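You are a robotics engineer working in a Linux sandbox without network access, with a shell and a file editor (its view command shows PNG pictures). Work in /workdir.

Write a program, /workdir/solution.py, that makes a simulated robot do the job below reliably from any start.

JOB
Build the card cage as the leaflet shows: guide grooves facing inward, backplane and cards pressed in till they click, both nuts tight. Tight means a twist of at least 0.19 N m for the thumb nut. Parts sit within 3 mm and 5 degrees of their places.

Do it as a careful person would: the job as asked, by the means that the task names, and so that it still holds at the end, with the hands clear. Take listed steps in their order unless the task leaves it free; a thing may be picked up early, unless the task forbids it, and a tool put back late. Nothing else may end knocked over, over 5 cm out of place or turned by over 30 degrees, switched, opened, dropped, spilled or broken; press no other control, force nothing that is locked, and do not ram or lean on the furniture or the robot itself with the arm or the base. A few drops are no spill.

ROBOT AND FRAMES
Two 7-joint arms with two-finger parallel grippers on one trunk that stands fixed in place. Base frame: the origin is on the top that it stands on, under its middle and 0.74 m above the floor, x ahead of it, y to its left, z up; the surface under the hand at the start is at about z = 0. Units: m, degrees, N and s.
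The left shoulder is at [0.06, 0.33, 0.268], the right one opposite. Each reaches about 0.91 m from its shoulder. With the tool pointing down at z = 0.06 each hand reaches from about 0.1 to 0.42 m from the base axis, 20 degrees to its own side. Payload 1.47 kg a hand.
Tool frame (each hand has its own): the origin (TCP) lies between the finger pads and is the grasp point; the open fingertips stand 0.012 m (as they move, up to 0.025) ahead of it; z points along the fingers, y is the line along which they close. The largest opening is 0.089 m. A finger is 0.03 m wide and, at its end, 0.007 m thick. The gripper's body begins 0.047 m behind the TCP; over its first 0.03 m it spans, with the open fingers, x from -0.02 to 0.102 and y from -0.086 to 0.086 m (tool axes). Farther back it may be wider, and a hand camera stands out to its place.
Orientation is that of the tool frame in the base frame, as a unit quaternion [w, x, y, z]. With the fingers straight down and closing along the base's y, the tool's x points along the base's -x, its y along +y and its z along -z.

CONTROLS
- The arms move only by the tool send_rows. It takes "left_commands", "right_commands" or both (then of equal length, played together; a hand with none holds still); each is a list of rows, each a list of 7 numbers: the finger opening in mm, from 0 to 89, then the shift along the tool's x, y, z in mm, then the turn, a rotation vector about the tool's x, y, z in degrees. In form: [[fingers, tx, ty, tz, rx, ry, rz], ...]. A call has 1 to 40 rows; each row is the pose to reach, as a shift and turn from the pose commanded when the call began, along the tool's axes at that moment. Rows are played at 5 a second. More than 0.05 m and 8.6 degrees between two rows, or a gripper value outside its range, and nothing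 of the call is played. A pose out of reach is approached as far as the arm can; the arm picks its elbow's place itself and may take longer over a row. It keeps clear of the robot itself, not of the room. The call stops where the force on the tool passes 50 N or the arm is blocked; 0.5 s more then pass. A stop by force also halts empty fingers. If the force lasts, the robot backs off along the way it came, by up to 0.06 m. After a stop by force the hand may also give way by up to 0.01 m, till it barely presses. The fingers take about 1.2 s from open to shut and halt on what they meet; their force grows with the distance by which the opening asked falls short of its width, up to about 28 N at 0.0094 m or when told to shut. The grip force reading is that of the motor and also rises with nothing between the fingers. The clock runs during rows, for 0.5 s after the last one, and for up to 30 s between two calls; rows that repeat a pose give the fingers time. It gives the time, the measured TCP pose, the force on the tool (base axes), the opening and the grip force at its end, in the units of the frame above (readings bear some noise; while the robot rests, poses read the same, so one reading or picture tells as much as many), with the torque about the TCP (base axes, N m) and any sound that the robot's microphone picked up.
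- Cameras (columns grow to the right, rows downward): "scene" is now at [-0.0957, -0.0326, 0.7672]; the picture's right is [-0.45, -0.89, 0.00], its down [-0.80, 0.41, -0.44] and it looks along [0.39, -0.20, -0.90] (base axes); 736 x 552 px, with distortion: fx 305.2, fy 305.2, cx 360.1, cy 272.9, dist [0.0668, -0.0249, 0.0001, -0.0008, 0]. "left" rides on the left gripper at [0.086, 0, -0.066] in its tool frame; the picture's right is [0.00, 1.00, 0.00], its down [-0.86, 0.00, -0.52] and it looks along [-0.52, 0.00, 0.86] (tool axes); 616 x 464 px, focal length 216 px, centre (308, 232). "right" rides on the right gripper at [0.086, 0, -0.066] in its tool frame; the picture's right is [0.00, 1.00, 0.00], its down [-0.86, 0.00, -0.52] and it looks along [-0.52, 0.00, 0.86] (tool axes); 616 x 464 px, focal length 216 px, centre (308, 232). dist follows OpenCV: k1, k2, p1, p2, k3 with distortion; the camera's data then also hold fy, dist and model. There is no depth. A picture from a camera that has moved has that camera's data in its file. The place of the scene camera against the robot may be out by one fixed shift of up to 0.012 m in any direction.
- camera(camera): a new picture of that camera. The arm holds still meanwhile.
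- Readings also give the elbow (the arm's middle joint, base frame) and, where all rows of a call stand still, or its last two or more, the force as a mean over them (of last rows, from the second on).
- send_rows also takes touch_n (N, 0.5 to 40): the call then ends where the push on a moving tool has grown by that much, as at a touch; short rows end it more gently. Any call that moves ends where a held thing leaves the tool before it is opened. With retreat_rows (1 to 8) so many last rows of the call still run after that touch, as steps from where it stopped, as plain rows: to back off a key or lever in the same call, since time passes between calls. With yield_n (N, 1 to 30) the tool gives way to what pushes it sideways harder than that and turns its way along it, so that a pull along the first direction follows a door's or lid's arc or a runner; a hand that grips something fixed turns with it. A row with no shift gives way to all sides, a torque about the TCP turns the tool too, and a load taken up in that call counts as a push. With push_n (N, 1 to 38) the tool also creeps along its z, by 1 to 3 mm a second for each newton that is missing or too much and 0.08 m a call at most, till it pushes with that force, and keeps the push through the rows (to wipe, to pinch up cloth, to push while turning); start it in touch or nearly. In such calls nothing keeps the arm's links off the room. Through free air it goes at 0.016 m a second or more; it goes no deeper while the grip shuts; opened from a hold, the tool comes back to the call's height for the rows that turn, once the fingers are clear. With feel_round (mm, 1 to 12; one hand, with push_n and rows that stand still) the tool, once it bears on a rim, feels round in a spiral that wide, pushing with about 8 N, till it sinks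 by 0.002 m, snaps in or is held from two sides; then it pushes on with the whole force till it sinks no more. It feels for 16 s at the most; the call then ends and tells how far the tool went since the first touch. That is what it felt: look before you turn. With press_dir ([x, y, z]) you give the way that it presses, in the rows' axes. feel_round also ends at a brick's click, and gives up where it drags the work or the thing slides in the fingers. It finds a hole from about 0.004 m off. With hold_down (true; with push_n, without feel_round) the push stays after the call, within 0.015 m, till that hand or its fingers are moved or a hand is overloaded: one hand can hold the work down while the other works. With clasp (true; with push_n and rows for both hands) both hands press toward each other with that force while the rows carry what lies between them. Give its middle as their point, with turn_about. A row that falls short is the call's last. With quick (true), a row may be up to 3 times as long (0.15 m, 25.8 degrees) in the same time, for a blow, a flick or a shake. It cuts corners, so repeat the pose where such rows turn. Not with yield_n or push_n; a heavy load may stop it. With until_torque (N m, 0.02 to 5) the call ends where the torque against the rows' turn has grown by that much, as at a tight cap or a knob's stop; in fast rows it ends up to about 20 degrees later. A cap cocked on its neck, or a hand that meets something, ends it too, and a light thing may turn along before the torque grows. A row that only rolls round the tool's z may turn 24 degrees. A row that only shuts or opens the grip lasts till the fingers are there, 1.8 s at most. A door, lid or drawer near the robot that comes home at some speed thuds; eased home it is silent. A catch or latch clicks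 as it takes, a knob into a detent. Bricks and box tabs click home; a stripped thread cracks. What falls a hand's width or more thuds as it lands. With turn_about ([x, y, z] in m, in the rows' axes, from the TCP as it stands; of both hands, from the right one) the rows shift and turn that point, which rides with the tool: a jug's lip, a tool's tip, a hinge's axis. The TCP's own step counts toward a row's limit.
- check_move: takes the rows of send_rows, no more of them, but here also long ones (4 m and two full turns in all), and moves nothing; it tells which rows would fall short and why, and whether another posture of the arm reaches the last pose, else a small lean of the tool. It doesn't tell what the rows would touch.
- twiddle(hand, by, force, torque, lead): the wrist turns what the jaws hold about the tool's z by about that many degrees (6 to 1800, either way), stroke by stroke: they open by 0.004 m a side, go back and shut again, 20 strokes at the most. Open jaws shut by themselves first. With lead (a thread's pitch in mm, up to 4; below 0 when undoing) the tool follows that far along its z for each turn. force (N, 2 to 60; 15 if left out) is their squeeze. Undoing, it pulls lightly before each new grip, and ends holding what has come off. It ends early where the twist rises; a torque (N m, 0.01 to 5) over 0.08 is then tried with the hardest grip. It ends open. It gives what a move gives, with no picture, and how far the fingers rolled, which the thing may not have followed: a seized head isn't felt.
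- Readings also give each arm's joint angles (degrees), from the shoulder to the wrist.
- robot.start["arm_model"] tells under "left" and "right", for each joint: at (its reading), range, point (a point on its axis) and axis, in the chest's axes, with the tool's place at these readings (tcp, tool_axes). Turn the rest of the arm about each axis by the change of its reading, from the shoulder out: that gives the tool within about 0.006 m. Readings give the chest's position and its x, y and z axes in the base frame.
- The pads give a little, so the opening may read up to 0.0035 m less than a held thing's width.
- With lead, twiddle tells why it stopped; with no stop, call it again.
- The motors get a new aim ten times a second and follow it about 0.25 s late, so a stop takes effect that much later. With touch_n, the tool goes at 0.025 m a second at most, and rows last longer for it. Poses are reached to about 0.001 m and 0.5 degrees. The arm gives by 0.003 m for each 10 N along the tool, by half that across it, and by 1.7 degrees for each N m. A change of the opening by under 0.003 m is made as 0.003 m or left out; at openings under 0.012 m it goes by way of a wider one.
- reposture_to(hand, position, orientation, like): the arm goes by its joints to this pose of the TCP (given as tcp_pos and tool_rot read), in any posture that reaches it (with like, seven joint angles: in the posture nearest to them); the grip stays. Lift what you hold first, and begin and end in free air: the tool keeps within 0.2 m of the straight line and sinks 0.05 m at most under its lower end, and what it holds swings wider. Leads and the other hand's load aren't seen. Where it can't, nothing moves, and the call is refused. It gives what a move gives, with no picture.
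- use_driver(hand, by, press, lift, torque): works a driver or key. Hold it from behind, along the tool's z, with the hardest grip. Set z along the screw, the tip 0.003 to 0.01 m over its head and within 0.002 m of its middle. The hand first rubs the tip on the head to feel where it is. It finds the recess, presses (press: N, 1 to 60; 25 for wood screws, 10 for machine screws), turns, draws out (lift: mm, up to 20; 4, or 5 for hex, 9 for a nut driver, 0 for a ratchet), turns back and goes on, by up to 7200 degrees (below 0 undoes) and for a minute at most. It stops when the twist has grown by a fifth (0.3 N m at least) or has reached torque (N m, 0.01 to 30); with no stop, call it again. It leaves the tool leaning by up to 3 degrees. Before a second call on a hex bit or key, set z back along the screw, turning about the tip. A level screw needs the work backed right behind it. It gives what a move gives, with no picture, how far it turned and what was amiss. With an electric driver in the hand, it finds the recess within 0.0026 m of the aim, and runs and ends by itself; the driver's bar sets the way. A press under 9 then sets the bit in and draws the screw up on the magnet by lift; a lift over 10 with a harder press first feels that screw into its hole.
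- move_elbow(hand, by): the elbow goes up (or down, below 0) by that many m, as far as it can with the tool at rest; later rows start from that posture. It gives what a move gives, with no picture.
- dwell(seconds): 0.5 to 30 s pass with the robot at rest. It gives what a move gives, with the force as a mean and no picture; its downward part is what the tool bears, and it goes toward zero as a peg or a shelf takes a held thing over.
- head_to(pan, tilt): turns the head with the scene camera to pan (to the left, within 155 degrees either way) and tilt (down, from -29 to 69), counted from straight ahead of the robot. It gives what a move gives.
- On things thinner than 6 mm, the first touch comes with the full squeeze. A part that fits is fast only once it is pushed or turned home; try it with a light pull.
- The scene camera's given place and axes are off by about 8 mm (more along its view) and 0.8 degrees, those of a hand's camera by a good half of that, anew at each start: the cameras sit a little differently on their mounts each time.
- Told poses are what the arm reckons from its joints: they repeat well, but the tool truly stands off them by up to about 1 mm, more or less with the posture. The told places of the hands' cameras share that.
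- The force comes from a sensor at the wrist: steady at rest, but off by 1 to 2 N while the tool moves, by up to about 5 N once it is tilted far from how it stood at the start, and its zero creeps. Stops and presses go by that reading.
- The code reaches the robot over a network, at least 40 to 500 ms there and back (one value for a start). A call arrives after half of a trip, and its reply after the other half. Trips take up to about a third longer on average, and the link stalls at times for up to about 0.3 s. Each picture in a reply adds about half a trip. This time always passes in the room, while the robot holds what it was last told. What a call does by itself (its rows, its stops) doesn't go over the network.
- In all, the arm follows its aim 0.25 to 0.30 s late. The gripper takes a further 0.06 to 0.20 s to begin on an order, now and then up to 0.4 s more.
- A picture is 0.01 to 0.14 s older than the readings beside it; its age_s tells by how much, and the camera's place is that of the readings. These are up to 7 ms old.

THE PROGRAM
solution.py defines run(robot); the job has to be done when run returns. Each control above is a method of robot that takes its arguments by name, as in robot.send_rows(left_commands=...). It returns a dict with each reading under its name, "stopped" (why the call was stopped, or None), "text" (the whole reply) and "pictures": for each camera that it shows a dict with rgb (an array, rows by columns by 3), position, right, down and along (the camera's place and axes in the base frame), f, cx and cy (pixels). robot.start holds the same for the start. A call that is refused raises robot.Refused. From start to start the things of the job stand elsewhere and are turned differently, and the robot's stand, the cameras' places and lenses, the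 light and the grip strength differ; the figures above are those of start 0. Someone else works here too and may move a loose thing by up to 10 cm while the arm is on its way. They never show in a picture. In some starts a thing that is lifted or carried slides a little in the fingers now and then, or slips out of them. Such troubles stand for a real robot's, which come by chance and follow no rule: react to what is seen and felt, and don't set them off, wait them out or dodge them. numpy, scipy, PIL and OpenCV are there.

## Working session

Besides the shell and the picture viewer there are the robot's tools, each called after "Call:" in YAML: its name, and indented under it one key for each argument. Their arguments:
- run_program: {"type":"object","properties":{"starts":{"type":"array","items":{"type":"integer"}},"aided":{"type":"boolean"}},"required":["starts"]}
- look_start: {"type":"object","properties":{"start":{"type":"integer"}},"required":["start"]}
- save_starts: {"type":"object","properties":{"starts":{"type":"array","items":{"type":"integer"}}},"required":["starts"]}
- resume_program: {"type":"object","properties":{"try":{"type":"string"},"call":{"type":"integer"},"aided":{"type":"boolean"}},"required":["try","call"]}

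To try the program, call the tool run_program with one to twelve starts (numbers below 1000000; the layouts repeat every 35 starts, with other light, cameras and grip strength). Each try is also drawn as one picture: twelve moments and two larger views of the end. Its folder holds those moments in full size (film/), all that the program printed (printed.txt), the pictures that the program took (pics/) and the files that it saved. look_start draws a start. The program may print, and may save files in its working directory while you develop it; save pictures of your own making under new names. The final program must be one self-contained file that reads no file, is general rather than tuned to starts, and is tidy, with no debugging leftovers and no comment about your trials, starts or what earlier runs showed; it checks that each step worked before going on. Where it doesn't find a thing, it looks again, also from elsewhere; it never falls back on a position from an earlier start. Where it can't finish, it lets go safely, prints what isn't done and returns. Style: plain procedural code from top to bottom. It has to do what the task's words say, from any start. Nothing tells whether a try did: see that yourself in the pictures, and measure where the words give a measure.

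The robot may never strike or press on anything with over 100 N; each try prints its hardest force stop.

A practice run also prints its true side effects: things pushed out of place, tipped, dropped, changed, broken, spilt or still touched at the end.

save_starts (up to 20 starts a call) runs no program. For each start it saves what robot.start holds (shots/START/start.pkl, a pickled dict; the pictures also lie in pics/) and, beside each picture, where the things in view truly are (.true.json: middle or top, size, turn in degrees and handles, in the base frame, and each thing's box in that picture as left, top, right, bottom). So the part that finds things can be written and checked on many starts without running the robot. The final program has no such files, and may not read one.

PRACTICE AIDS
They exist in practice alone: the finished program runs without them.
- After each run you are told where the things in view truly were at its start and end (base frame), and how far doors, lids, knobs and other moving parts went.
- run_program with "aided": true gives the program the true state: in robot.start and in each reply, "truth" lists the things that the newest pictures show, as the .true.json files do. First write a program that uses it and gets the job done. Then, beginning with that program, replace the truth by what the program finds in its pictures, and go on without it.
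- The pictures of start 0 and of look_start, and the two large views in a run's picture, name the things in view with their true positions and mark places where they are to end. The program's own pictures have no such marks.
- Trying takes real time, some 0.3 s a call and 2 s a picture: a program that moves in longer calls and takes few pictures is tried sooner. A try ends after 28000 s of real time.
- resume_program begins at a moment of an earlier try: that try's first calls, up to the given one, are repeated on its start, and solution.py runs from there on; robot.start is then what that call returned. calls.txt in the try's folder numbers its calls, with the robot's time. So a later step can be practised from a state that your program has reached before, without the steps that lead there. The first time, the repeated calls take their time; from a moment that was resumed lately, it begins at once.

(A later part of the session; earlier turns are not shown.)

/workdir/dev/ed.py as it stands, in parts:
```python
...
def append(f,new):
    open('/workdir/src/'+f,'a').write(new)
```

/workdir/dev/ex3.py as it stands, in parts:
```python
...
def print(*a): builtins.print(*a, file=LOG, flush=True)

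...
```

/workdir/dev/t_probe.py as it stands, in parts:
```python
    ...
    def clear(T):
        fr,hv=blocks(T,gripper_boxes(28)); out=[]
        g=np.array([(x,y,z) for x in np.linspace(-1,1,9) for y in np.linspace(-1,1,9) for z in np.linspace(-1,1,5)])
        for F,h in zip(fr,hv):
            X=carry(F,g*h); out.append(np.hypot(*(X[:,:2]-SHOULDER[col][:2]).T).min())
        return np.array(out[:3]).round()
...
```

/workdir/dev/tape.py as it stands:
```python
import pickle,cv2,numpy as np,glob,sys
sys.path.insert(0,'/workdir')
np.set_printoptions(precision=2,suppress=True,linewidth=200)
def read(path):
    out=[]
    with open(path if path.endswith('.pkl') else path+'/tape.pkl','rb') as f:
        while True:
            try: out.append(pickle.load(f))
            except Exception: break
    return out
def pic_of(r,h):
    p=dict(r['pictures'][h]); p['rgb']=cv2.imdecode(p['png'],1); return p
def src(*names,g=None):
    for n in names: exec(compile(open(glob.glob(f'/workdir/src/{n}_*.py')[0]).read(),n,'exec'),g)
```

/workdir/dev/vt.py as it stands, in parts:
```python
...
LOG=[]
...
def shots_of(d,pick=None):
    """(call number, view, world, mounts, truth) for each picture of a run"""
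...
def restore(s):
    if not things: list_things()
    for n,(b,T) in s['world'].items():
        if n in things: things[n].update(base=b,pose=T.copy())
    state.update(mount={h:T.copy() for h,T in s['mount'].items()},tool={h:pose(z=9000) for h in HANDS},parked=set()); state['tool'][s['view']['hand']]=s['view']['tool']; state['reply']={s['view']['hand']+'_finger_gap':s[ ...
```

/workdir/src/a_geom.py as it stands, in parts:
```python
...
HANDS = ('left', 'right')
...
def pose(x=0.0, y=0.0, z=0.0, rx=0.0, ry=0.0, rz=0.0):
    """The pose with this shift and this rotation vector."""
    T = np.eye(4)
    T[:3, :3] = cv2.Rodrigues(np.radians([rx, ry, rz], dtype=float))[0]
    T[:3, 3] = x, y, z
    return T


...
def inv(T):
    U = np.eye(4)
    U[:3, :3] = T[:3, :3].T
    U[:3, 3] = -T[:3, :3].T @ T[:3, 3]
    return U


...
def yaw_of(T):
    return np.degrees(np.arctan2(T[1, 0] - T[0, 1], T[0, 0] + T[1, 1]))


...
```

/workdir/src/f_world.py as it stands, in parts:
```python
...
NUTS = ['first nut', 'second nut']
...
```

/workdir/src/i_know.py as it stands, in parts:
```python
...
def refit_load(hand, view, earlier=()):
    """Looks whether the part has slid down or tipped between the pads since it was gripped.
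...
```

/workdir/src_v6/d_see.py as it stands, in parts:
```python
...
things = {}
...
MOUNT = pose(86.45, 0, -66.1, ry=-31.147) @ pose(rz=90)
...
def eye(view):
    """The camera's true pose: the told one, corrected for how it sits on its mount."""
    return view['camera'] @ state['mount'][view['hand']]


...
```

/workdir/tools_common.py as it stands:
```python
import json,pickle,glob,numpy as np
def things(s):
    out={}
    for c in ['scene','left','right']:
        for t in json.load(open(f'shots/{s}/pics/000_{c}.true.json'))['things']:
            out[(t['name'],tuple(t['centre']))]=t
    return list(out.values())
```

```bash
cd /workdir && grep -h "let in .* nut" runs/0{22,23,30}_start*/log.txt | python3 -c "
import sys,re,numpy as np
z=[float(l.split('[')[1].split()[2]) for l in sys.stdin]
print(len(z),np.sort(np.round(z,1)))"; sed -n '/==== bar/,/==== second nut/p' runs/030_start55/log.txt | cut -c1-190 | grep -v -E "camera|cand" | head -90
```

```text
80 [ 3.8  4.3  4.9  5.   5.2  5.3  5.3  5.4  5.4  5.4  5.4  5.4  5.4  5.5
  5.5  5.5  5.5  5.5  5.5  5.6  5.6  5.6  5.6  5.6  5.6  5.7  5.7  5.7
  5.7  5.7  5.7  5.7  5.8  5.8  5.8  5.9  5.9  5.9  5.9  5.9  6.   6.
  6.   6.   6.   6.   6.1  6.1  6.2  6.2  6.2  6.2  6.3  6.3  6.4  6.4
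  6.4  6.7  6.8  6.8  6.8  7.   7.5  8.2  8.5  9.  11.4 11.4 11.5 11.9
 12.4 12.4 12.6 13.2 13.5 13.6 13.7 13.7 13.8 14.4]
==== bar at call 306
PLAN bar right 23 [  -0.     40.     28.45 -127.28  127.28    0.  ] (474.6, 83.9) (454.5, 59.2) 
  [307] 512s repo r  p=[ 89.8 107.5 174.2] F=[0.8, -0.4, -0.5] M=[0.05, 0.14, 0.0] g=26.0  
   refit bar 0.9 [-3.04 -1.73  1.17 -0.01  0.15 -0.17] TRUE-EST [ 2.  -0.1  0.5] yaw -0.1 tilt 0
  [309] 514s send r  p=[ 93.8 106.9 174.6] F=[1.2, -0.4, -0.4] M=[0.04, 0.18, -0.01] g=30.0  
  [310] 516s send r  p=[ 93.5 107.6  48.1] F=[1.0, -0.1, -0.1] M=[-0.01, 0.14, -0.02] g=30.0  
   refit bar 0.93 [-0.82  0.1  -0.24 -0.    0.   -0.04] TRUE-EST [ 2.8 -0.2  0.8] yaw -0.0 tilt 0
  [312] 518s send r {'touch_n': 5} p=[ 94.1 106.6  27.3] F=[1.2, -0.3, -0.2] M=[0.02, 0.18, -0.01] g=30.0  
  [313] 519s send r  p=[ 94.8 106.9  27.6] F=[0.8, -0.8, -0.2] M=[0.09, 0.17, 0.01] g=16.0  
  [314] 521s send r  p=[ 94.6 106.4 178.6] F=[1.0, -0.5, -1.6] M=[0.0, 0.18, -0.01] g=16.0  
  [315] 523s repo r  p=[292.3  19.9 178. ] F=[0.9, -0.4, -1.3] M=[0.0, 0.14, -0.01] g=16.0  
   refit cage 0.58 [ 2.99  3.42  0.65 -0.   -0.    0.01] TRUE-EST [-2.1 -3.  -0.7] yaw -0.1 tilt 0
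   load TRUE-EST [ 3.9 -3.7  0.8] yaw 0.0 tilt 0
  [317] 525s send r  p=[295.2  16.6 177.8] F=[0.9, -0.5, -1.4] M=[-0.02, 0.16, -0.01] g=16.0  
  [318] 526s send r  p=[295.6  17.3 168.6] F=[1.1, -0.4, -1.3] M=[-0.02, 0.18, 0.0] g=16.0  
   refit cage 0.51 [ 0.04 -0.07 -0.96 -0.    0.   -0.11] TRUE-EST [-2.1 -2.9  0.3] yaw -0.0 tilt 0
   load TRUE-EST [ 3.3 -2.9  0.5] yaw 0.0 tilt 0
  [320] 528s send r {'touch_n': 3.5} p=[295.   17.3 156.5] F=[0.8, -1.0, 0.4] M=[0.0, 0.18, -0.01] g=16.0 STOP stopped in row 2 (right hand): the force on the tool changed by as much as was 
   let in bar (0.0, 0.0) [ 0.31 -0.29 24.74 -0.06 -0.16  0.07]
  [321] 530s send r  p=[295.   16.8 207.2] F=[1.0, -0.4, -1.4] M=[-0.01, 0.16, -0.01] g=16.0  
  [323] 532s send r  p=[295.1  17.  168.3] F=[1.0, -0.5, -1.2] M=[0.0, 0.14, -0.01] g=16.0  
   refit cage 0.47 [-0.66 -0.8  -0.08  0.   -0.   -0.04] TRUE-EST [-1.5 -2.1  0.4] yaw 0.0 tilt 0
   load TRUE-EST [ 1.9 -1.8  0.8] yaw 0.0 tilt 0
  [325] 534s send r {'touch_n': 3.5} p=[294.9  17.9 156.3] F=[1.0, -0.3, 0.1] M=[0.18, 0.16, -0.01] g=16.0 STOP stopped in row 2 (right hand): the force on the tool changed by as much as was
   let in bar (0.0, 0.0) [-0.58 -0.3  24.68 -0.15  0.24  0.11]
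  [326] 536s send r  p=[294.2  17.4 207.1] F=[1.1, -0.4, -1.3] M=[0.0, 0.16, -0.01] g=16.0  
  [328] 537s send r  p=[294.2  17.5 167.5] F=[0.9, -0.4, -1.2] M=[-0.02, 0.14, -0.01] g=16.0  
   refit cage 0.47 [-0.54 -0.63 -0.07 -0.   -0.   -0.03] TRUE-EST [-0.9 -1.5  0.4] yaw 0.0 tilt 0
   load TRUE-EST [ 1.7 -1.7  0.5] yaw 0.5 tilt 1
  [330] 539s send r {'touch_n': 3.5} p=[292.9  18.2 156.2] F=[1.0, 2.9, -1.3] M=[0.05, 0.16, -0.02] g=16.0 STOP stopped in row 2 (right hand): the force on the tool changed by as much as was
   let in bar (0.0, 1.0) [ 0.63 -1.08 24.7  -0.22 -0.   -0.26]
  [331] 541s send r  p=[294.2  16.7 206.9] F=[1.0, -0.5, -1.3] M=[0.01, 0.14, -0.01] g=16.0  
  [333] 543s send r  p=[293.6  17.2 167.3] F=[0.8, -0.2, -1.4] M=[-0.04, 0.12, -0.01] g=16.0  
   refit cage 0.46 [-0.63 -0.49  0.03 -0.    0.    0.02] TRUE-EST [-0.3 -1.   0.4] yaw 0.0 tilt 0
   load TRUE-EST [ 1.3 -1.5  1.1] yaw -0.1 tilt 0
  [335] 545s send r {'touch_n': 3.5} p=[293.3  18.6 145.1] F=[0.6, 0.2, -1.3] M=[0.01, 0.14, 0.05] g=16.0  
   let in bar (0.0, -1.0) [ 0.08  1.55 13.    0.59  0.    0.2 ]
  [336] 546s send r  p=[293.7  18.7 145.5] F=[1.1, -0.4, -0.3] M=[0.04, 0.16, -0.01] g=30.5  
  [337] 548s send r  p=[293.3  18.4 179.3] F=[1.1, -0.4, -0.2] M=[0.04, 0.17, -0.02] g=30.5  
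   refit cage 0.49 [-0.42 -0.24  0.05 -0.    0.   -0.03] TRUE-EST [ 0.1 -0.7  0.4] yaw 0.0 tilt 0
   rider bar 0.57 [-0.2   0.01 -0.62 -0.   -0.04  0.03] TRUE-EST [0.9 0.6 1. ] yaw 0.0 tilt 0
==== first nut at call 338
PLAN first nut right 20 [  -0.     -1.36   30.08 -122.05  122.05   10.68] (181.9, 4.8) (546.9, 64.5) 
  [339] 551s repo r  p=[ 242.4 -315.   175.9] F=[1.1, -0.3, -0.2] M=[0.02, 0.18, -0.02] g=30.5  
   refit first nut 0.93 [ 5.38  2.72  0.13  0.01  0.   -0.06] TRUE-EST [ 339.7 -131.1   -0.1] yaw -164.9 tilt 0
  [341] 553s send r  p=[ 240.7 -309.4  175.9] F=[1.1, -0.4, -0.1] M=[0.03, 0.16, -0.01] g=38.4  
  [342] 554s send r  p=[ 239.5 -308.8   53.2] F=[1.3, -0.4, -0.1] M=[0.04, 0.19, -0.02] g=38.4  
   refit first nut 0.9 [-0.99  1.46 -0.3  -0.    0.    0.02] TRUE-EST [ 340.6 -132.7    0.2] yaw -165.0 tilt 0
  [344] 557s send r {'touch_n': 5} p=[ 238.7 -310.6   30.1] F=[1.0, -0.2, -0.2] M=[0.0, 0.15, -0.03] g=38.4  
  [345] 558s send r  p=[ 238.6 -310.6   30. ] F=[0.9, -0.5, -0.1] M=[0.01, 0.15, -0.02] g=24.9  
  [346] 560s send r  p=[ 237.9 -310.4  179.7] F=[1.1, -0.2, -0.8] M=[0.01, 0.18, -0.01] g=24.9  
  [347] 564s repo r  p=[296.7 164.1 180.2] F=[1.2, -0.4, -0.7] M=[0.03, 0.18, -0.05] g=24.9  
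   refit cage 0.53 [-0.3  -2.02  0.47 -0.    0.    0.57] TRUE-EST [ 0.5  1.3 -0.1] yaw -0.5 tilt 0
   SLID first nut 0.43 54 [ 0.07 -3.37 -0.  ] TRUE-EST [-133.1   73.7 -147. ] yaw 136.2 tilt 0
   load TRUE-EST [-133.1   73.7 -147. ] yaw 136.2 tilt 0
  [349] 566s send r  p=[292.7 165.6 182.9] F=[1.1, -0.3, -0.6] M=[0.01, 0.17, -0.05] g=24.9  
  [350] 567s send r  p=[293.4 165.  173.6] F=[1.2, -0.4, -0.6] M=[0.02, 0.19, -0.05] g=24.9  
   refit cage 0.5 [ 0.05 -0.12 -0.58  0.   -0.   -0.08] TRUE-EST [0.4 1.4 0.5] yaw -0.4 tilt 0
   SLID first nut 0.47 52 [ 0.12 -3.34 -0.  ] TRUE-EST [-135.7   73.6 -140.4] yaw 135.7 tilt 0
   load TRUE-EST [-135.7   73.6 -140.4] yaw 135.7 tilt 0
  [352] 570s send r {'touch_n': 3.5} p=[293.6 165.5 158.2] F=[1.1, -0.3, 0.2] M=[-0.03, 0.18, -0.04] g=24.9 STOP stopped in row 2 (right hand): the force on the tool changed by as much as wa
   push on first nut [-0.1  -0.21  9.07  0.04 -0.04  0.01]
  [353] 571s send r {'touch_n': 6} p=[293.7 165.8 158.1] F=[1.0, -0.4, 0.2] M=[-0.03, 0.17, -0.05] g=24.9 STOP stopped in row 1 (right hand): the force on the tool changed by as much as was 
   push on first nut [ 0.   -0.46  8.97  0.14 -0.1   0.01]
  [354] 572s send r {'touch_n': 9} p=[293.7 166.1 158.1] F=[1.0, -0.2, -0.1] M=[-0.03, 0.16, -0.04] g=24.9 STOP stopped in row 1 (right hand): the force on the tool changed by as much as was
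   let in first nut (0.0, 0.0) [ 0.08 -0.98  8.96 -0.32  0.04 -0.14]
  [355] 574s send r  p=[293.1 164.9 158. ] F=[0.9, -0.2, -0.3] M=[-0.01, 0.13, -0.05] g=38.9  heard: thud
  [356] 575s send r  p=[293.5 165.9 192.7] F=[0.9, -0.3, -0.1] M=[0.03, 0.13, -0.05] g=38.9  
   refit cage 0.51 [ 0.07  0.45  0.26 -0.   -0.    0.06] TRUE-EST [0.3 0.9 0.2] yaw -0.5 tilt 0
   rider first nut 0.1 [ 0.05 -0.24 -0.18  0.03 -0.   -0.  ] TRUE-EST [-134.5   76.6 -122.2] yaw 135.5 tilt 0
TROUBLE first nut the first nut is not seen in its seat
  [358] 577s send r  p=[293.4 165.7 192.2] F=[1.0, -0.3, -0.3] M=[0.02, 0.15, -0.04] g=38.9  
  [359] 578s send r  p=[293.4 165.7 192.2] F=[1.2, -0.3, -0.3] M=[0.01, 0.17, -0.05] g=46.8  
  [360] 581s repo r  p=[ 149.4 -140.2  329.6] F=[1.1, 0.1, -0.1] M=[-0.04, 0.16, -0.01] g=46.8  
  [361] 585s repo r  p=[   5.5 -532.5  329.7] F=[1.1, 0.2, -0.3] M=[-0.03, 0.17, 0.0] g=46.8  
  [362] 587s repo r  p=[ -38.1 -697.3  329.5] F=[1.0, -0.1, 0.0] M=[-0.01, 0.15, -0.02] g=46.8  
  [363] 588s repo l  p=[  5.3 532.3 330.1] F=[-0.2, -0.3, 0.3] M=[0.03, -0.06, 0.01] g=26.0  
  [364] 592s repo l  p=[231.3 207.9 330.4] F=[-0.4, 0.2, 0.1] M=[-0.03, -0.06, 0.0] g=26.0  
  [365] 596s repo l  p=[292.8 163.7 330.1] F=[-0.6, 0.0, 0.2] M=[0.0, -0.11, 0.0] g=26.0  
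  [367] 599s repo l  p=[292.8 163.8 329.6] F=[-0.6, 0.1, 0.1] M=[-0.02, -0.11, 0.0] g=26.0  
  [369] 603s repo l  p=[292.9 164.2 329.7] F=[-0.5, -0.2, 0.1] M=[0.03, -0.08, -0.01] g=26.0  
   refit cage 0.71 [ 1.33  0.33  0.9   0.   -0.   -0.08] TRUE-EST [-1.   0.6 -0.7] yaw -0.4 tilt 0
   refit cage 0.62 [ 0.09 -0.32 -0.62  0.   -0.   -0.1 ] TRUE-EST [-1.1  0.9 -0.1] yaw -0.3 tilt 0
   refit cage 0.6 [ 0.46  0.11 -0.06 -0.    0.    0.18] TRUE-EST [-1.6  0.8 -0. ] yaw -0.5 tilt 0
   locate first nut cage 0.16 [ 1.03 -2.3   0.29  0.39  0.29 -0.04] TRUE-EST [-133.9   76.3 -124. ] yaw 135.5 tilt 0
   locate first nut cage 0.18 [ 2.07 -3.25 -2.66  1.44  0.61  0.04] TRUE-EST [-134.2   75.3 -123.2] yaw 135.5 tilt 0
   locate first nut cage 0.19 [  5.76  -3.04 -14.46   2.83   1.28   0.07] TRUE-EST [-136.7   72.9 -114.9] yaw 135.4 tilt 0
  [371] 609s repo l  p=[292.8 164.2 330.2] F=[-0.5, 0.0, -0.2] M=[-0.01, -0.08, 0.0] g=26.0  
  [373] 613s repo l  p=[293.  164.  329.4] F=[-0.5, -0.3, 0.1] M=[0.03, -0.08, -0.01] g=26.0  
  [375] 617s repo l  p=[293.  164.1 329.9] F=[-0.3, -0.1, -0.1] M=[0.01, -0.06, -0.01] g=26.0  
```

```bash
cd /workdir && grep -h "SLID" runs/0{22,23,30,31,32}_start*/log.txt /dev/null | cut -c1-130 | sort | head -70; cat > dev/t_nutslid.py <<'E'
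import sys; sys.path.insert(0,'/workdir/dev')
from vt import *
import re
np.set_printoptions(precision=2,suppress=True,linewidth=200)
for d in sorted(glob.glob('/workdir/runs/030_start*'))+sorted(glob.glob('/workdir/runs/023_start*')):
    L=open(d+'/log.txt').read().split('\n'); part=None; k=None; jobs={}
    for l in L:
        if l.startswith('===='): part=l[5:].split(' at ')[0]
        if 'camera' in l: k=int(l.split('[')[1].split(']')[0])
        if l.startswith('   load') and part in NUTS: jobs.setdefault(part,[]).append(k)
    allk={k for ks in jobs.values() for k in ks[:2]}; S={s['n']:s for s in shots_of(d,lambda k,r:k in allk)}
    for name,ks in jobs.items():
        a,b=S[ks[0]],S[ks[1]]; restore(a); hand=a['view']['hand']
        if things[name]['base']!=hand: continue
        g=things[name]['pose'].copy(); out=[]
        for s,early in ((a,[]),(b,[a['view']])):
            restore(s); things[name]['gripped']=g; LOG.clear(); refit_load(hand,s['view'],early); out.append([l for l in LOG if 'SLID' in l])
        if any(out): print(d[-11:],name,out,flush=True)
E
python3 dev/t_nutslid.py
```

```text
   SLID backplane 0.2 122 [-0.28 -1.44  0.01] TRUE-EST [-0.4  1.1  1.6] yaw 0.1 tilt 2
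   SLID backplane 0.2 349 [ 0.43 -5.86 -0.01] TRUE-EST [-1.1 -1.5  0.1] yaw 0.2 tilt 1
   SLID backplane 0.21 349 [ 0.1  -5.83 -0.01] TRUE-EST [ 0.2 -0.5 -0.4] yaw 0.2 tilt 5
   SLID backplane 0.28 82 [-0.25 -1.31  0.01] TRUE-EST [-0.5  0.3  1.4] yaw 0.1 tilt 1
   SLID backplane 0.33 96 [ 0.09 -1.32 -0.03] TRUE-EST [-0.9 -1.1  1.3] yaw 0.0 tilt 2
   SLID backplane 0.38 91 [ 0.1  -1.3  -0.01] TRUE-EST [-0.5 -1.3  1.4] yaw 0.0 tilt 1
   SLID backplane 0.44 195 [-0.12 -3.89 -4.53] TRUE-EST [ 0.3  0.5 -1.6] yaw 0.2 tilt 5
   SLID backplane 0.48 195 [ 0.17 -3.87 -4.5 ] TRUE-EST [-1.  -0.6 -1.3] yaw 0.2 tilt 1
   SLID bar 0.22 24 [-0.38 -1.98 -0.03] TRUE-EST [-0.4 -0.6  0.9] yaw 0.2 tilt 0
   SLID bar 0.22 6 [ 0.21 -2.25  0.  ] TRUE-EST [-0.5  0.3  3.7] yaw 0.3 tilt 0
   SLID bar 0.22 6 [ 0.35 -2.59  0.01] TRUE-EST [-0.8 -0.1  3.5] yaw 0.3 tilt 0
   SLID bar 0.22 99 [ 0.07 -8.84  3.66] TRUE-EST [-0.2 -1.1  5.6] yaw -0.4 tilt 6
   SLID bar 0.23 52 [ 0.06 -3.44 -2.77] TRUE-EST [-0.2 -3.2  6.8] yaw 1.0 tilt 3
   SLID bar 0.23 96 [-0.06 -9.09  4.06] TRUE-EST [ 0.1 -1.2  6.5] yaw -0.4 tilt 6
   SLID bar 0.26 24 [-0.38 -1.97 -0.02] TRUE-EST [-0.5  0.1  0.9] yaw 0.1 tilt 0
   SLID bar 0.27 90 [ 0.09 -9.11  3.74] TRUE-EST [ 0.1 -2.7  6.5] yaw -0.1 tilt 2
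   SLID bar 0.28 6 [ 0.4  -1.71  0.  ] TRUE-EST [0.1 0.2 1.1] yaw -180.0 tilt 0
   SLID bar 0.31 44 [-0.23 -2.62  4.83] TRUE-EST [-0.1  0.3  2.8] yaw 179.7 tilt 5
   SLID bar 0.31 8 [ 0.47  0.33 -0.  ] TRUE-EST [ 0.7  0.5 -0.3] yaw 179.8 tilt 0
   SLID bar 0.39 12 [ 0.58  0.27 -0.01] TRUE-EST [ 0.8 -0.3 -0.2] yaw 179.8 tilt 0
   SLID bar 0.44 12 [ 0.13 -2.09 -1.28] TRUE-EST [-0.7  0.1  2. ] yaw 179.7 tilt 3
   SLID bar 0.44 12 [ 0.15 -1.75 -1.09] TRUE-EST [0.1 0.1 1.9] yaw 179.7 tilt 3
   SLID blue card 0.3 38 [ 0.01 -3.1  -0.  ] TRUE-EST [1.6 3.8 2.6] yaw -0.4 tilt 2
   SLID blue card 0.35 28 [-0.   -2.74 -0.01] TRUE-EST [2.2 4.5 2.1] yaw 0.3 tilt 1
   SLID blue card 0.41 28 [ 0.06 -2.54 -0.  ] TRUE-EST [-0.   5.6  3.4] yaw -0.3 tilt 1
   SLID blue card 0.41 28 [ 0.14 -2.5  -0.01] TRUE-EST [0.2 5.6 3.2] yaw -0.3 tilt 1
   SLID first nut 0.41 47 [ 0.07 -2.31 -0.  ] TRUE-EST [0.1 6.  2.7] yaw 24.6 tilt 0
   SLID first nut 0.43 54 [ 0.07 -3.37 -0.  ] TRUE-EST [-133.1   73.7 -147. ] yaw 136.2 tilt 0
   SLID first nut 0.45 45 [ 0.14 -2.16 -0.  ] TRUE-EST [-0.3  5.9  2.3] yaw 24.7 tilt 0
   SLID first nut 0.47 52 [ 0.12 -3.34 -0.  ] TRUE-EST [-135.7   73.6 -140.4] yaw 135.7 tilt 0
   SLID green card 0.2 38 [-0.04 -4.3   0.  ] TRUE-EST [-0.3 -0.4 -1. ] yaw -0.4 tilt 0
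   SLID green card 0.22 38 [-0.06 -4.31  0.  ] TRUE-EST [-0.1 -0.2 -0.5] yaw -0.3 tilt 0
   SLID green card 0.24 38 [ 0.09 -3.02  0.  ] TRUE-EST [-0.  -0.5  0.7] yaw 0.2 tilt 0
   SLID green card 0.32 38 [ 0.33 -2.09  0.  ] TRUE-EST [-0.2 -0.4  0.2] yaw 0.1 tilt 0
   SLID guide 1 0.25 20 [0.07 0.26 6.6 ] TRUE-EST [-0.9  4.6  0.3] yaw 0.0 tilt 1
   SLID guide 1 0.26 13 [ 0.08 -0.82  6.84] TRUE-EST [0.3 5.2 1.1] yaw 0.1 tilt 1
   SLID guide 1 0.27 13 [ 0.11 -1.9   0.  ] TRUE-EST [-0.3 -0.5  0.9] yaw 0.2 tilt 0
   SLID guide 1 0.27 13 [ 0.18 -1.86  0.  ] TRUE-EST [ 0.1 -1.1  0.7] yaw 0.2 tilt 0
   SLID guide 1 0.28 13 [ 0.13 -2.37  0.  ] TRUE-EST [-0.4 -1.1  0.1] yaw 0.4 tilt 0
   SLID guide 1 0.28 13 [ 0.23 -2.29  0.01] TRUE-EST [-0.3 -0.7  1. ] yaw 0.3 tilt 0
   SLID guide 1 0.29 7 [-0.04  0.72 -5.75] TRUE-EST [-0.   0.7  0.5] yaw -0.0 tilt 5
   SLID guide 1 0.3 16 [ 0.07 -2.95  0.  ] TRUE-EST [ 0.1 -0.2  0.2] yaw -0.3 tilt 0
   SLID guide 1 0.31 16 [ 0.07 -2.94  0.  ] TRUE-EST [0.3 0.2 0.7] yaw -0.3 tilt 0
   SLID guide 1 0.32 7 [-0.02  0.54 -3.89] TRUE-EST [0.1 2.6 0.5] yaw 0.2 tilt 7
   SLID guide 1 0.35 7 [-0.01  0.14 -1.37] TRUE-EST [-0.2  0.   0.1] yaw -0.2 tilt 1
   SLID guide 1 0.39 7 [-0.03  0.88 -4.05] TRUE-EST [ 0.5  1.7 -0.4] yaw -0.8 tilt 5
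   SLID guide 1 0.4 13 [ 0.06 -2.15 -0.  ] TRUE-EST [-0.2  0.4  0.7] yaw -0.3 tilt 0
   SLID guide 1 0.4 7 [-0.02  0.59 -3.84] TRUE-EST [ 0.2  2.7 -0.1] yaw 0.1 tilt 7
   SLID guide 2 0.24 13 [ 0.07 -2.49 -0.  ] TRUE-EST [ 0.  -0.6  1.5] yaw 0.3 tilt 0
   SLID guide 2 0.24 13 [-0.01 -1.23 -0.  ] TRUE-EST [-1.   0.1  1.6] yaw 0.2 tilt 0
   SLID guide 2 0.27 13 [ 0.04 -2.55 -0.  ] TRUE-EST [-0.2 -0.6  0.7] yaw 0.3 tilt 0
   SLID guide 2 0.27 13 [-0.05 -1.35 -0.  ] TRUE-EST [-1.4  0.3  1. ] yaw 0.2 tilt 0
   SLID guide 3 0.2 13 [ 0.09 -1.67  0.  ] TRUE-EST [-0.3 -0.4  1. ] yaw 0.3 tilt 0
   SLID guide 3 0.2 13 [ 0.13 -1.66 -0.  ] TRUE-EST [ 0.2 -0.   0.1] yaw 0.1 tilt 0
   SLID guide 3 0.24 13 [ 0.01 -1.69 -0.  ] TRUE-EST [-0.1  0.4  0.8] yaw 0.1 tilt 0
   SLID guide 3 0.25 13 [ 0.09 -1.62  0.  ] TRUE-EST [-0.3 -0.4 -0.3] yaw -0.2 tilt 0
   SLID guide 3 0.27 13 [ 0.03 -1.78 -0.  ] TRUE-EST [ 0.3 -0.4  0.7] yaw -0.2 tilt 0
   SLID guide 3 0.29 6 [  0.23 -16.54   0.56] TRUE-EST [ 1.4  1.  16. ] yaw 0.2 tilt 2
   SLID guide 4 0.21 20 [ 0.2  -3.93  0.01] TRUE-EST [ 0.2 -0.4  0.3] yaw -0.4 tilt 0
   SLID guide 4 0.22 13 [ 0.25 -2.    0.01] TRUE-EST [ 0.1 -0.1  0.9] yaw 0.1 tilt 1
   SLID guide 4 0.29 13 [ 0.13 -2.18  0.  ] TRUE-EST [-0.  -0.7  0.3] yaw 0.0 tilt 1
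   SLID guide 4 0.3 13 [-0.02 -2.1  -0.  ] TRUE-EST [0.3 0.1 0.4] yaw -0.3 tilt 0
   SLID guide 4 0.36 13 [ 0.01 -1.72 -0.  ] TRUE-EST [-0.1  0.2  0. ] yaw -0.3 tilt 0
   SLID guide 5 0.19 13 [ 0.06 -1.37 -0.  ] TRUE-EST [0.3 0.5 0.7] yaw -0.5 tilt 0
   SLID guide 5 0.19 13 [ 0.07 -1.53  0.  ] TRUE-EST [-0.1  1.   0.5] yaw -0.3 tilt 0
   SLID guide 5 0.24 13 [ 0.01 -2.17 -0.  ] TRUE-EST [0.8 0.2 0.2] yaw 0.3 tilt 0
   SLID guide 5 0.24 13 [ 0.07 -1.66  0.  ] TRUE-EST [-0.2  0.1  0.1] yaw 0.0 tilt 0
   SLID guide 5 0.24 13 [-0.04 -1.86 -0.  ] TRUE-EST [ 0.7  0.4 -0. ] yaw 0.3 tilt 0
   SLID guide 5 0.28 13 [ 0.08 -1.58  0.  ] TRUE-EST [-0.1  0.2  1.1] yaw 0.1 tilt 0
   SLID guide 5 0.29 7 [-0.   -1.28 -1.53] TRUE-EST [-0.6  1.2  1.2] yaw 0.0 tilt 0
030_start55 first nut [['   SLID first nut 0.44 51 [ 0.06 -3.17 -0.  ] '], ['   SLID first nut 0.47 52 [ 0.11 -3.34 -0.  ] ']]
030_start70 second nut [['   SLID second nut 0.42 38 [ 0.03 -1.86 -0.  ] '], ['   SLID second nut 0.42 39 [ 0.03 -1.88 -0.  ] ']]
030_start74 second nut [['   SLID second nut 0.38 41 [-0.03 -2.79  0.  ] '], ['   SLID second nut 0.39 40 [-0.1  -2.77  0.  ] ']]
```

```bash
cd /workdir && cat > dev/t_off.py <<'E'
import sys; sys.path.insert(0,'/workdir/dev')
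from vt import *
np.set_printoptions(precision=1,suppress=True,linewidth=200)
d='/workdir/runs/'+sys.argv[1]; k=0
for n,a,r in read(d):
    if isinstance(r,str): continue
    if n=='camera':
        h=a['camera']
        if h==sys.argv[2]:
            p=r['pictures'][h]; c=np.eye(4); c[:3,:3]=np.array([p[x] for x in ('right','down','along')]).T; c[:3,3]=np.array(p['position'])*1000
            T=c@inv(MOUNT); R=Rotation.from_quat(np.roll(last[h+'_tool_rot'],-1)).as_matrix()
            o=np.array(last[h+'_tcp_pos'])*1000-T[:3,3]
            print(k,T[:3,3],'yaw',round(yaw_of(T@pose(ry=180))),'off',o,'tool',o@R,'rot',np.degrees(Rotation.from_matrix(R.T@T[:3,:3]).as_rotvec()).round(2))
    elif 'left_finger_gap' in r: last=r
    k+=1
E
python3 dev/t_off.py 030_start55 right; grep survey runs/030_start55/log.txt | cut -c1-250
```

```text
7 [ 300.5 -145.9  324.5] yaw 67 off [-1.1 -4.   5.7] tool [ 4.1 -0.5 -5.7] rot [-0.1 -0.   0.1]
9 [ 296.6 -145.9  324.6] yaw 127 off [ 2.7 -3.6  5.3] tool [ 4.5  0.  -5.3] rot [0.  0.  0.1]
11 [ 295.4 -149.5  324.3] yaw -173 off [4.1 0.1 5.5] tool [ 4.1  0.4 -5.5] rot [-0.  -0.   0.2]
13 [ 297.7 -152.5  324.1] yaw -113 off [2.  3.4 5.4] tool [ 3.9  0.5 -5.4] rot [0.1 0.  0.1]
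15 [ 301.4 -152.   324.1] yaw -53 off [-1.7  3.   5.3] tool [ 3.4  0.5 -5.3] rot [0.  0.1 0.2]
17 [ 303.2 -149.1  324.3] yaw 7 off [-3.5 -0.4  5.3] tool [ 3.5  0.  -5.3] rot [0.  0.  0.1]
261 [ 341.  -215.8  133. ] yaw 180 off [ 4.3 -0.3  5.3] tool [ 4.3  0.3 -5.3] rot [ 0. -0.  0.]
266 [258.7  39.4 243.6] yaw 179 off [ 4.4 -0.   5.5] tool [ 4.4  0.  -5.5] rot [ 0.  -0.1  0.1]
269 [256.2  40.6 205.8] yaw 179 off [ 4.7 -0.2  5.1] tool [ 4.7  0.2 -5.1] rot [ 0.  -0.   0.1]
277 [255.9  42.2 158.8] yaw 179 off [ 4.3 -0.3  5.6] tool [ 4.4  0.3 -5.6] rot [-0.1 -0.1  0.1]
282 [ 338.6 -126.9  133.1] yaw 180 off [ 4.5 -0.2  5.1] tool [ 4.5  0.2 -5.1] rot [-0.  0. -0.]
287 [256.2   0.5 244.6] yaw 179 off [ 4.4 -0.1  5.3] tool [ 4.4  0.  -5.3] rot [-0. -0.  0.]
290 [257.1   1.2 206.1] yaw 179 off [ 4.1 -0.3  5.5] tool [ 4.2  0.3 -5.4] rot [-0.1 -0.   0.1]
295 [257.3   0.9 244.7] yaw 179 off [4.3 0.  5.9] tool [ 4.4 -0.  -5.8] rot [ 0.1 -0.1  0.1]
297 [256.8   0.4 205.9] yaw 179 off [ 4.3 -0.   5.7] tool [ 4.3 -0.  -5.7] rot [ 0.1 -0.  -0. ]
305 [255.9   1.9 158.7] yaw 179 off [ 4.8 -0.5  5.7] tool [ 4.7  0.4 -5.7] rot [ 0.1 -0.1  0.1]
308 [ 87.8 104.3 168.7] yaw -120 off [2.  3.2 5.5] tool [ 3.7  0.2 -5.5] rot [0.1 0.  0.1]
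311 [ 91.  104.2  43. ] yaw -120 off [2.5 3.4 5.1] tool [ 4.2  0.5 -5.1] rot [0.1 0.  0.2]
316 [291.4  16.3 172.9] yaw -91 off [0.9 3.6 5.1] tool [ 3.7  0.8 -5.1] rot [ 0.1 -0.   0.1]
319 [295.2  13.8 163.2] yaw -91 off [0.4 3.5 5.4] tool [ 3.5  0.4 -5.4] rot [ 0.  -0.1  0.1]
322 [294.2  13.2 201.5] yaw -91 off [0.8 3.6 5.7] tool [ 3.6  0.7 -5.7] rot [ 0.1 -0.   0. ]
324 [294.2  13.2 163. ] yaw -91 off [0.9 3.8 5.3] tool [ 3.8  0.8 -5.3] rot [ 0.1 -0.   0. ]
327 [293.7  13.6 201.6] yaw -91 off [0.5 3.8 5.5] tool [ 3.8  0.3 -5.6] rot [ 0. -0.  0.]
329 [293.5  13.8 162.4] yaw -91 off [0.7 3.7 5.1] tool [ 3.7  0.5 -5.1] rot [ 0.1 -0.   0. ]
332 [293.7  12.8 201.3] yaw -91 off [0.5 3.9 5.6] tool [ 3.8  0.4 -5.6] rot [ 0.  -0.   0.1]
334 [293.1  13.4 162.1] yaw -91 off [0.5 3.8 5.2] tool [ 3.8  0.4 -5.3] rot [ 0.  -0.   0.1]
338 [292.8  14.6 173.8] yaw -91 off [0.5 3.8 5.5] tool [ 3.7  0.4 -5.5] rot [0. 0. 0.]
340 [ 236.9 -314.6  171.1] yaw 180 off [ 5.5 -0.4  4.8] tool [ 4.6  0.3 -5.7] rot [-0.2 -0.1 -0. ]
343 [ 233.9 -309.    48.9] yaw -180 off [5.6 0.2 4.3] tool [ 4.7 -0.2 -5.2] rot [-0.1  0.1  0.1]
348 [293.8 160.1 175.6] yaw -121 off [2.9 4.  4.6] tool [ 4.1  0.4 -5.4] rot [ 0.  -0.1  0.1]
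351 [290.2 160.6 169. ] yaw -121 off [3.2 4.4 4.6] tool [ 4.6  0.5 -5.4] rot [0.1 0.  0.2]
357 [290.5 161.6 187.7] yaw -121 off [3.  4.3 5. ] tool [ 4.3  0.4 -5.8] rot [ 0.1 -0.1  0.1]
421 [ 339.7 -147.3  324.6] yaw 153 off [ 4.2 -1.9  5.3] tool [ 4.6 -0.2 -5.3] rot [-0.1 -0.1 -0.1]
423 [ 343.5 -153.   324.3] yaw -88 off [0.1 3.5 5.2] tool [ 3.5  0.2 -5.2] rot [0.1 0.  0. ]
425 [ 347.  -148.7  324. ] yaw 3 off [-3.3 -0.4  5.5] tool [ 3.4 -0.2 -5.5] rot [0.  0.  0.2]
428 [363.9   2.6 117.3] yaw 80 off [-0.3 -4.   5.4] tool [ 4.  -0.4 -5.4] rot [-0.1  0.1  0.1]
432 [393.8  23.3  43. ] yaw 170 off [ 4.2 -1.1  5.5] tool [ 4.3  0.4 -5.6] rot [-0.   0.   0.1]
436 [372.7  53.4 117.9] yaw -100 off [0.9 3.8 5.3] tool [ 3.9  0.3 -5.3] rot [-0.   0.1  0.1]
440 [342.2  32.6 117.5] yaw -10 off [-3.5  0.2  5.6] tool [ 3.5 -0.4 -5.6] rot [0.1 0.1 0. ]
445 [367.   31.7  50. ] yaw 170 off [ 5.4 -1.3  4.6] tool [ 4.7  0.3 -5.5] rot [-0.   0.1  0.1]
450 [290.7 159.4 175.7] yaw -121 off [3.1 4.1 4.1] tool [ 4.3  0.6 -4.9] rot [-0.1 -0.  -0.1]
453 [290.  159.2 167.9] yaw -121 off [3.1 4.5 4.8] tool [ 4.5  0.4 -5.6] rot [ 0.1 -0.   0.1]
458 [289.5 158.6 180.6] yaw -121 off [3.  4.  4.5] tool [ 4.1  0.6 -5.3] rot [ 0. -0.  0.]
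461 [295.5 160.2 174.3] yaw -35 off [-3.1  2.   5.6] tool [ 3.7 -0.1 -5.6] rot [0.  0.  0.1]
469 [290.  162.7 169.1] yaw -155 off [4.  1.6 5.9] tool [ 4.3  0.3 -5.9] rot [ 0.1  0.  -0. ]
471 [365.   30.  168.2] yaw 180 off [ 4.8 -0.5  5.4] tool [ 4.7  0.5 -5.4] rot [-0.1  0.  -0. ]
473 [367.7  34.3 324.5] yaw 109 off [ 2.  -4.1  5.2] tool [ 4.5 -0.5 -5.2] rot [-0.  0. -0.]
475 [366.7  26.9 324.4] yaw -131 off [3.  3.  5.4] tool [ 4.2  0.3 -5.4] rot [-0.  -0.1  0.1]
477 [372.9  29.4 324.2] yaw -11 off [-3.4  0.5  5.3] tool [ 3.4 -0.2 -5.3] rot [0.  0.  0.1]
survey: missing [] mounts [array([ 2.6 ,  1.38,  1.88, -0.19, -0.03, -0.41]), array([ -4.38,   2.71, -10.95,   0.57,   0.22,  -0.42])]
```

```bash
cd /workdir && cat > dev/t_off2.py <<'E'
import sys; sys.path.insert(0,'/workdir/dev')
from vt import *
np.set_printoptions(precision=2,suppress=True,linewidth=200)
for d in sorted(sum([glob.glob(f'/workdir/runs/{r}_start*') for r in sys.argv[1:]],[])):
    D={h:[] for h in HANDS}
    for n,a,r in read(d):
        if isinstance(r,str): continue
        if n=='camera':
            h=a['camera']; p=r['pictures'][h]; c=np.eye(4); c[:3,:3]=np.array([p[x] for x in ('right','down','along')]).T; c[:3,3]=np.array(p['position'])*1000
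            T=c@inv(MOUNT); R=Rotation.from_quat(np.roll(last[h+'_tool_rot'],-1)).as_matrix()
            D[h].append((R,np.array(last[h+'_tcp_pos'])*1000-T[:3,3],np.degrees(Rotation.from_matrix(R.T@T[:3,:3]).as_rotvec()),p['f']))
        elif 'left_finger_gap' in r: last=r
    out=d[-11:]
    for h in HANDS:
        A=np.concatenate([np.c_[R[:,:2],np.eye(3)] for R,*_ in D[h]]); y=np.concatenate([o for _,o,*_ in D[h]])
        x=np.linalg.lstsq(A,y,rcond=None)[0]
        out+=f' | {h[0]} n={len(D[h])} tool {x[:2]} base {x[2:]} res {np.std(y-A@x):.2f} rot {np.mean([q[2] for q in D[h]],0)}'
    print(out,flush=True)
E
python3 dev/t_off2.py 030 023 022
```

```text
022_start39 | l n=73 tool [-0.   -0.08] base [-0.33  0.71  0.62] res 0.16 rot [ 0.   -0.   -0.05] | r n=11 tool [ 1.   -0.15] base [0.5  0.03 0.21] res 0.20 rot [ 0.03 -0.   -0.04]
022_start40 | l n=94 tool [-0.02 -0.02] base [-0.72 -0.36  0.64] res 0.18 rot [-0.01  0.01 -0.03] | r n=6 tool [-0.05 -0.09] base [-0.13  0.41 -1.01] res 0.10 rot [0.01 0.   0.01]
022_start42 | l n=66 tool [0.04 0.24] base [-0.92 -0.46  0.69] res 0.20 rot [0.03 0.01 0.17] | r n=18 tool [0.09 0.25] base [-0.34  0.3  -1.19] res 0.25 rot [0.02 0.08 0.15]
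022_start44 | l n=73 tool [ 0.   -0.01] base [0.71 0.06 0.55] res 0.16 rot [0.02 0.   0.02] | r n=13 tool [0.06 0.07] base [-0.02 -0.49 -1.  ] res 0.19 rot [0.05 0.04 0.02]
022_start45 | l n=52 tool [-0.21  0.  ] base [0.98 0.49 1.01] res 0.17 rot [ 0.02  0.04 -0.01] | r n=32 tool [ 0.04 -0.02] base [ 0.11 -0.44 -1.39] res 0.17 rot [-0.05  0.01 -0.02]
022_start46 | l n=46 tool [-0.01 -0.09] base [1.17 0.02 0.78] res 0.16 rot [-0.04 -0.05 -0.05] | r n=44 tool [-0.02 -0.03] base [ 0.07 -0.62 -1.39] res 0.16 rot [ 0.02 -0.03 -0.04]
022_start47 | l n=20 tool [-0.05 -0.01] base [-0.58 -0.86  0.74] res 0.18 rot [ 0.01 -0.   -0.  ] | r n=88 tool [-0.02  0.  ] base [-0.58  0.26 -1.29] res 0.19 rot [-0.02  0.02  0.01]
022_start48 | l n=102 tool [ 0.   -0.07] base [0.84 0.42 0.87] res 0.19 rot [-0.04  0.04 -0.06] | r n=6 tool [-0.02 -0.16] base [ 0.15 -0.47 -1.29] res 0.14 rot [ 0.    0.01 -0.02]
022_start49 | l n=84 tool [0.04 0.01] base [0.52 0.91 0.77] res 0.16 rot [-0.    0.02  0.01] | r n=6 tool [0.1  0.03] base [ 0.53 -0.32 -1.2 ] res 0.11 rot [0.   0.01 0.05]
022_start51 | l n=35 tool [-0.01  0.08] base [-0.28  0.84  0.66] res 0.18 rot [0.03 0.04 0.02] | r n=53 tool [-0.02  0.06] base [ 0.38  0.12 -1.03] res 0.15 rot [-0.01  0.03  0.03]
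022_start52 | l n=69 tool [-0.01  0.07] base [0.47 0.6  0.57] res 0.19 rot [-0.01  0.01  0.01] | r n=22 tool [0.   0.07] base [ 0.3  -0.25 -0.91] res 0.19 rot [0.01 0.01 0.04]
022_start53 | l n=78 tool [0.   0.05] base [0.57 0.82 0.76] res 0.17 rot [-0.06  0.04  0.01] | r n=6 tool [0.01 0.03] base [ 0.2  -0.27 -1.13] res 0.12 rot [-0.01  0.02  0.06]
023_start54 | l n=28 tool [0.03 0.1 ] base [ 1.   -0.32  0.74] res 0.17 rot [-0.03  0.04  0.05] | r n=66 tool [0.01 0.1 ] base [-0.24 -0.36 -1.32] res 0.16 rot [-0.03 -0.02  0.05]
023_start55 | l n=96 tool [0.03 0.08] base [0.25 0.92 0.72] res 0.21 rot [-0.    0.02  0.07] | r n=80 tool [4.1  0.02] base [ 0.53 -0.05  5.4 ] res 0.32 rot [ 0.02 -0.    0.08]
023_start56 | l n=78 tool [ 0.64 -0.11] base [0.41 0.42 1.49] res 0.21 rot [ 0.04 -0.03 -0.04] | r n=6 tool [-0.06 -0.1 ] base [ 0.44 -0.38 -0.86] res 0.29 rot [-0.02  0.    0.02]
023_start57 | l n=82 tool [-0.01  0.09] base [-0.65 -0.5   0.61] res 0.17 rot [-0.01  0.03  0.03] | r n=19 tool [-0.02  0.05] base [-0.31  0.3  -0.99] res 0.17 rot [-0.01  0.03  0.02]
023_start58 | l n=47 tool [0.88 0.03] base [-0.04 -0.93  1.91] res 0.21 rot [ 0.04 -0.05  0.03] | r n=62 tool [0.06 0.08] base [-0.51 -0.1  -0.97] res 0.19 rot [0.04 0.06 0.03]
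023_start59 | l n=87 tool [-0.    0.03] base [-0.53  0.64  0.63] res 0.18 rot [-0.01  0.02 -0.  ] | r n=6 tool [ 0.03 -0.02] base [ 0.34  0.5  -1.12] res 0.16 rot [0.   0.04 0.06]
023_start60 | l n=133 tool [-0.02  0.13] base [-0.73  0.68  0.9 ] res 0.19 rot [-0.    0.02  0.09] | r n=83 tool [0.02 0.11] base [ 0.54  0.4  -1.39] res 0.18 rot [ 0.   -0.02  0.09]
023_start61 | l n=14 tool [-0.1   0.18] base [-0.8  -0.5   0.44] res 0.22 rot [ 0.   -0.04  0.08] | r n=84 tool [0.04 0.11] base [-0.15  0.35 -1.1 ] res 0.22 rot [0.02 0.03 0.05]
023_start62 | l n=86 tool [-0.   -0.02] base [ 0.02 -1.15  0.94] res 0.18 rot [-0.01  0.04  0.  ] | r n=6 tool [-0.08  0.15] base [-0.63  0.05 -1.42] res 0.13 rot [ 0.01 -0.    0.09]
023_start63 | l n=78 tool [-0.   -0.03] base [0.21 0.78 0.64] res 0.18 rot [ 0.01  0.01 -0.03] | r n=6 tool [-0.02  0.03] base [ 0.45 -0.19 -1.08] res 0.09 rot [ 0.02 -0.03 -0.01]
023_start65 | l n=11 tool [-0.09  0.12] base [ 0.85 -0.01  0.76] res 0.18 rot [-0.02  0.03  0.06] | r n=75 tool [-0.   -0.01] base [-0.03 -0.57 -1.04] res 0.17 rot [0.03 0.04 0.03]
023_start66 | l n=6 tool [-0.04 -0.01] base [ 1.04 -0.11  0.78] res 0.13 rot [0.03 0.02 0.05] | r n=75 tool [0.   0.01] base [-0.16 -0.63 -1.34] res 0.20 rot [-0.01  0.    0.01]
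030_start55 | l n=78 tool [0.01 0.05] base [0.24 0.88 0.71] res 0.19 rot [-0.01  0.02  0.06] | r n=49 tool [ 4.13 -0.02] base [ 0.55 -0.16  5.39] res 0.33 rot [ 0.01 -0.01  0.07]
030_start58 | l n=55 tool [0.81 0.  ] base [-0.05 -1.06  1.93] res 0.22 rot [ 0.03 -0.05  0.03] | r n=53 tool [-0.    0.04] base [-0.43 -0.1  -0.97] res 0.20 rot [0.02 0.06 0.05]
030_start60 | l n=51 tool [-0.02  0.13] base [-0.73  0.64  0.92] res 0.19 rot [0.01 0.04 0.09] | r n=41 tool [-0.03  0.11] base [ 0.56  0.38 -1.49] res 0.18 rot [ 0.04 -0.06  0.08]
030_start66 | l n=6 tool [-0.05  0.08] base [ 0.95 -0.16  0.87] res 0.12 rot [0.01 0.01 0.03] | r n=83 tool [ 0.01 -0.03] base [-0.22 -0.67 -1.39] res 0.22 rot [-0.    0.02 -0.01]
030_start67 | l n=82 tool [0.02 0.06] base [-1.07  0.23  0.82] res 0.18 rot [ 0.   -0.01  0.05] | r n=12 tool [-0.01  0.05] base [ 0.21  0.58 -1.38] res 0.14 rot [0.01 0.01 0.08]
030_start68 | l n=75 tool [-0.02 -0.09] base [ 0.53 -0.83  0.75] res 0.17 rot [ 0.   -0.   -0.02] | r n=46 tool [-0.03 -0.07] base [-0.35 -0.14 -1.17] res 0.21 rot [-0.01  0.01 -0.01]
030_start69 | l n=42 tool [-0.03 -0.06] base [-0.11 -0.81  0.59] res 0.23 rot [ 0.01 -0.   -0.06] | r n=45 tool [ 0.02 -0.14] base [-0.47 -0.02 -1.  ] res 0.19 rot [ 0.    0.03 -0.05]
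030_start70 | l n=37 tool [1.01 0.08] base [ 0.45 -0.64  2.35] res 0.24 rot [0.03 0.03 0.01] | r n=64 tool [0.   0.06] base [-0.46 -0.24 -1.06] res 0.20 rot [-0.02  0.02  0.02]
030_start71 | l n=80 tool [-0.01 -0.1 ] base [0.35 0.94 0.72] res 0.17 rot [-0.02  0.03 -0.09] | r n=6 tool [ 0.06 -0.12] base [ 0.58 -0.25 -1.19] res 0.11 rot [ 0.01  0.01 -0.05]
030_start72 | l n=9 tool [-0.06 -0.04] base [-0.95  0.21  0.64] res 0.15 rot [ 0.01 -0.03 -0.  ] | r n=78 tool [-0.03  0.05] base [ 0.06  0.39 -1.04] res 0.17 rot [0.05 0.04 0.03]
030_start73 | l n=43 tool [-0.01  0.  ] base [0.77 0.18 0.6 ] res 0.15 rot [-0.02  0.   -0.01] | r n=41 tool [-0.03 -0.06] base [ 0.17 -0.47 -0.93] res 0.16 rot [0.02 0.01 0.01]
030_start74 | l n=73 tool [ 0.02 -0.1 ] base [-0.48  0.7   0.65] res 0.20 rot [-0.03 -0.   -0.06] | r n=11 tool [-0.01 -0.02] base [ 0.49  0.35 -1.25] res 0.14 rot [-0.03 -0.05 -0.04]
```

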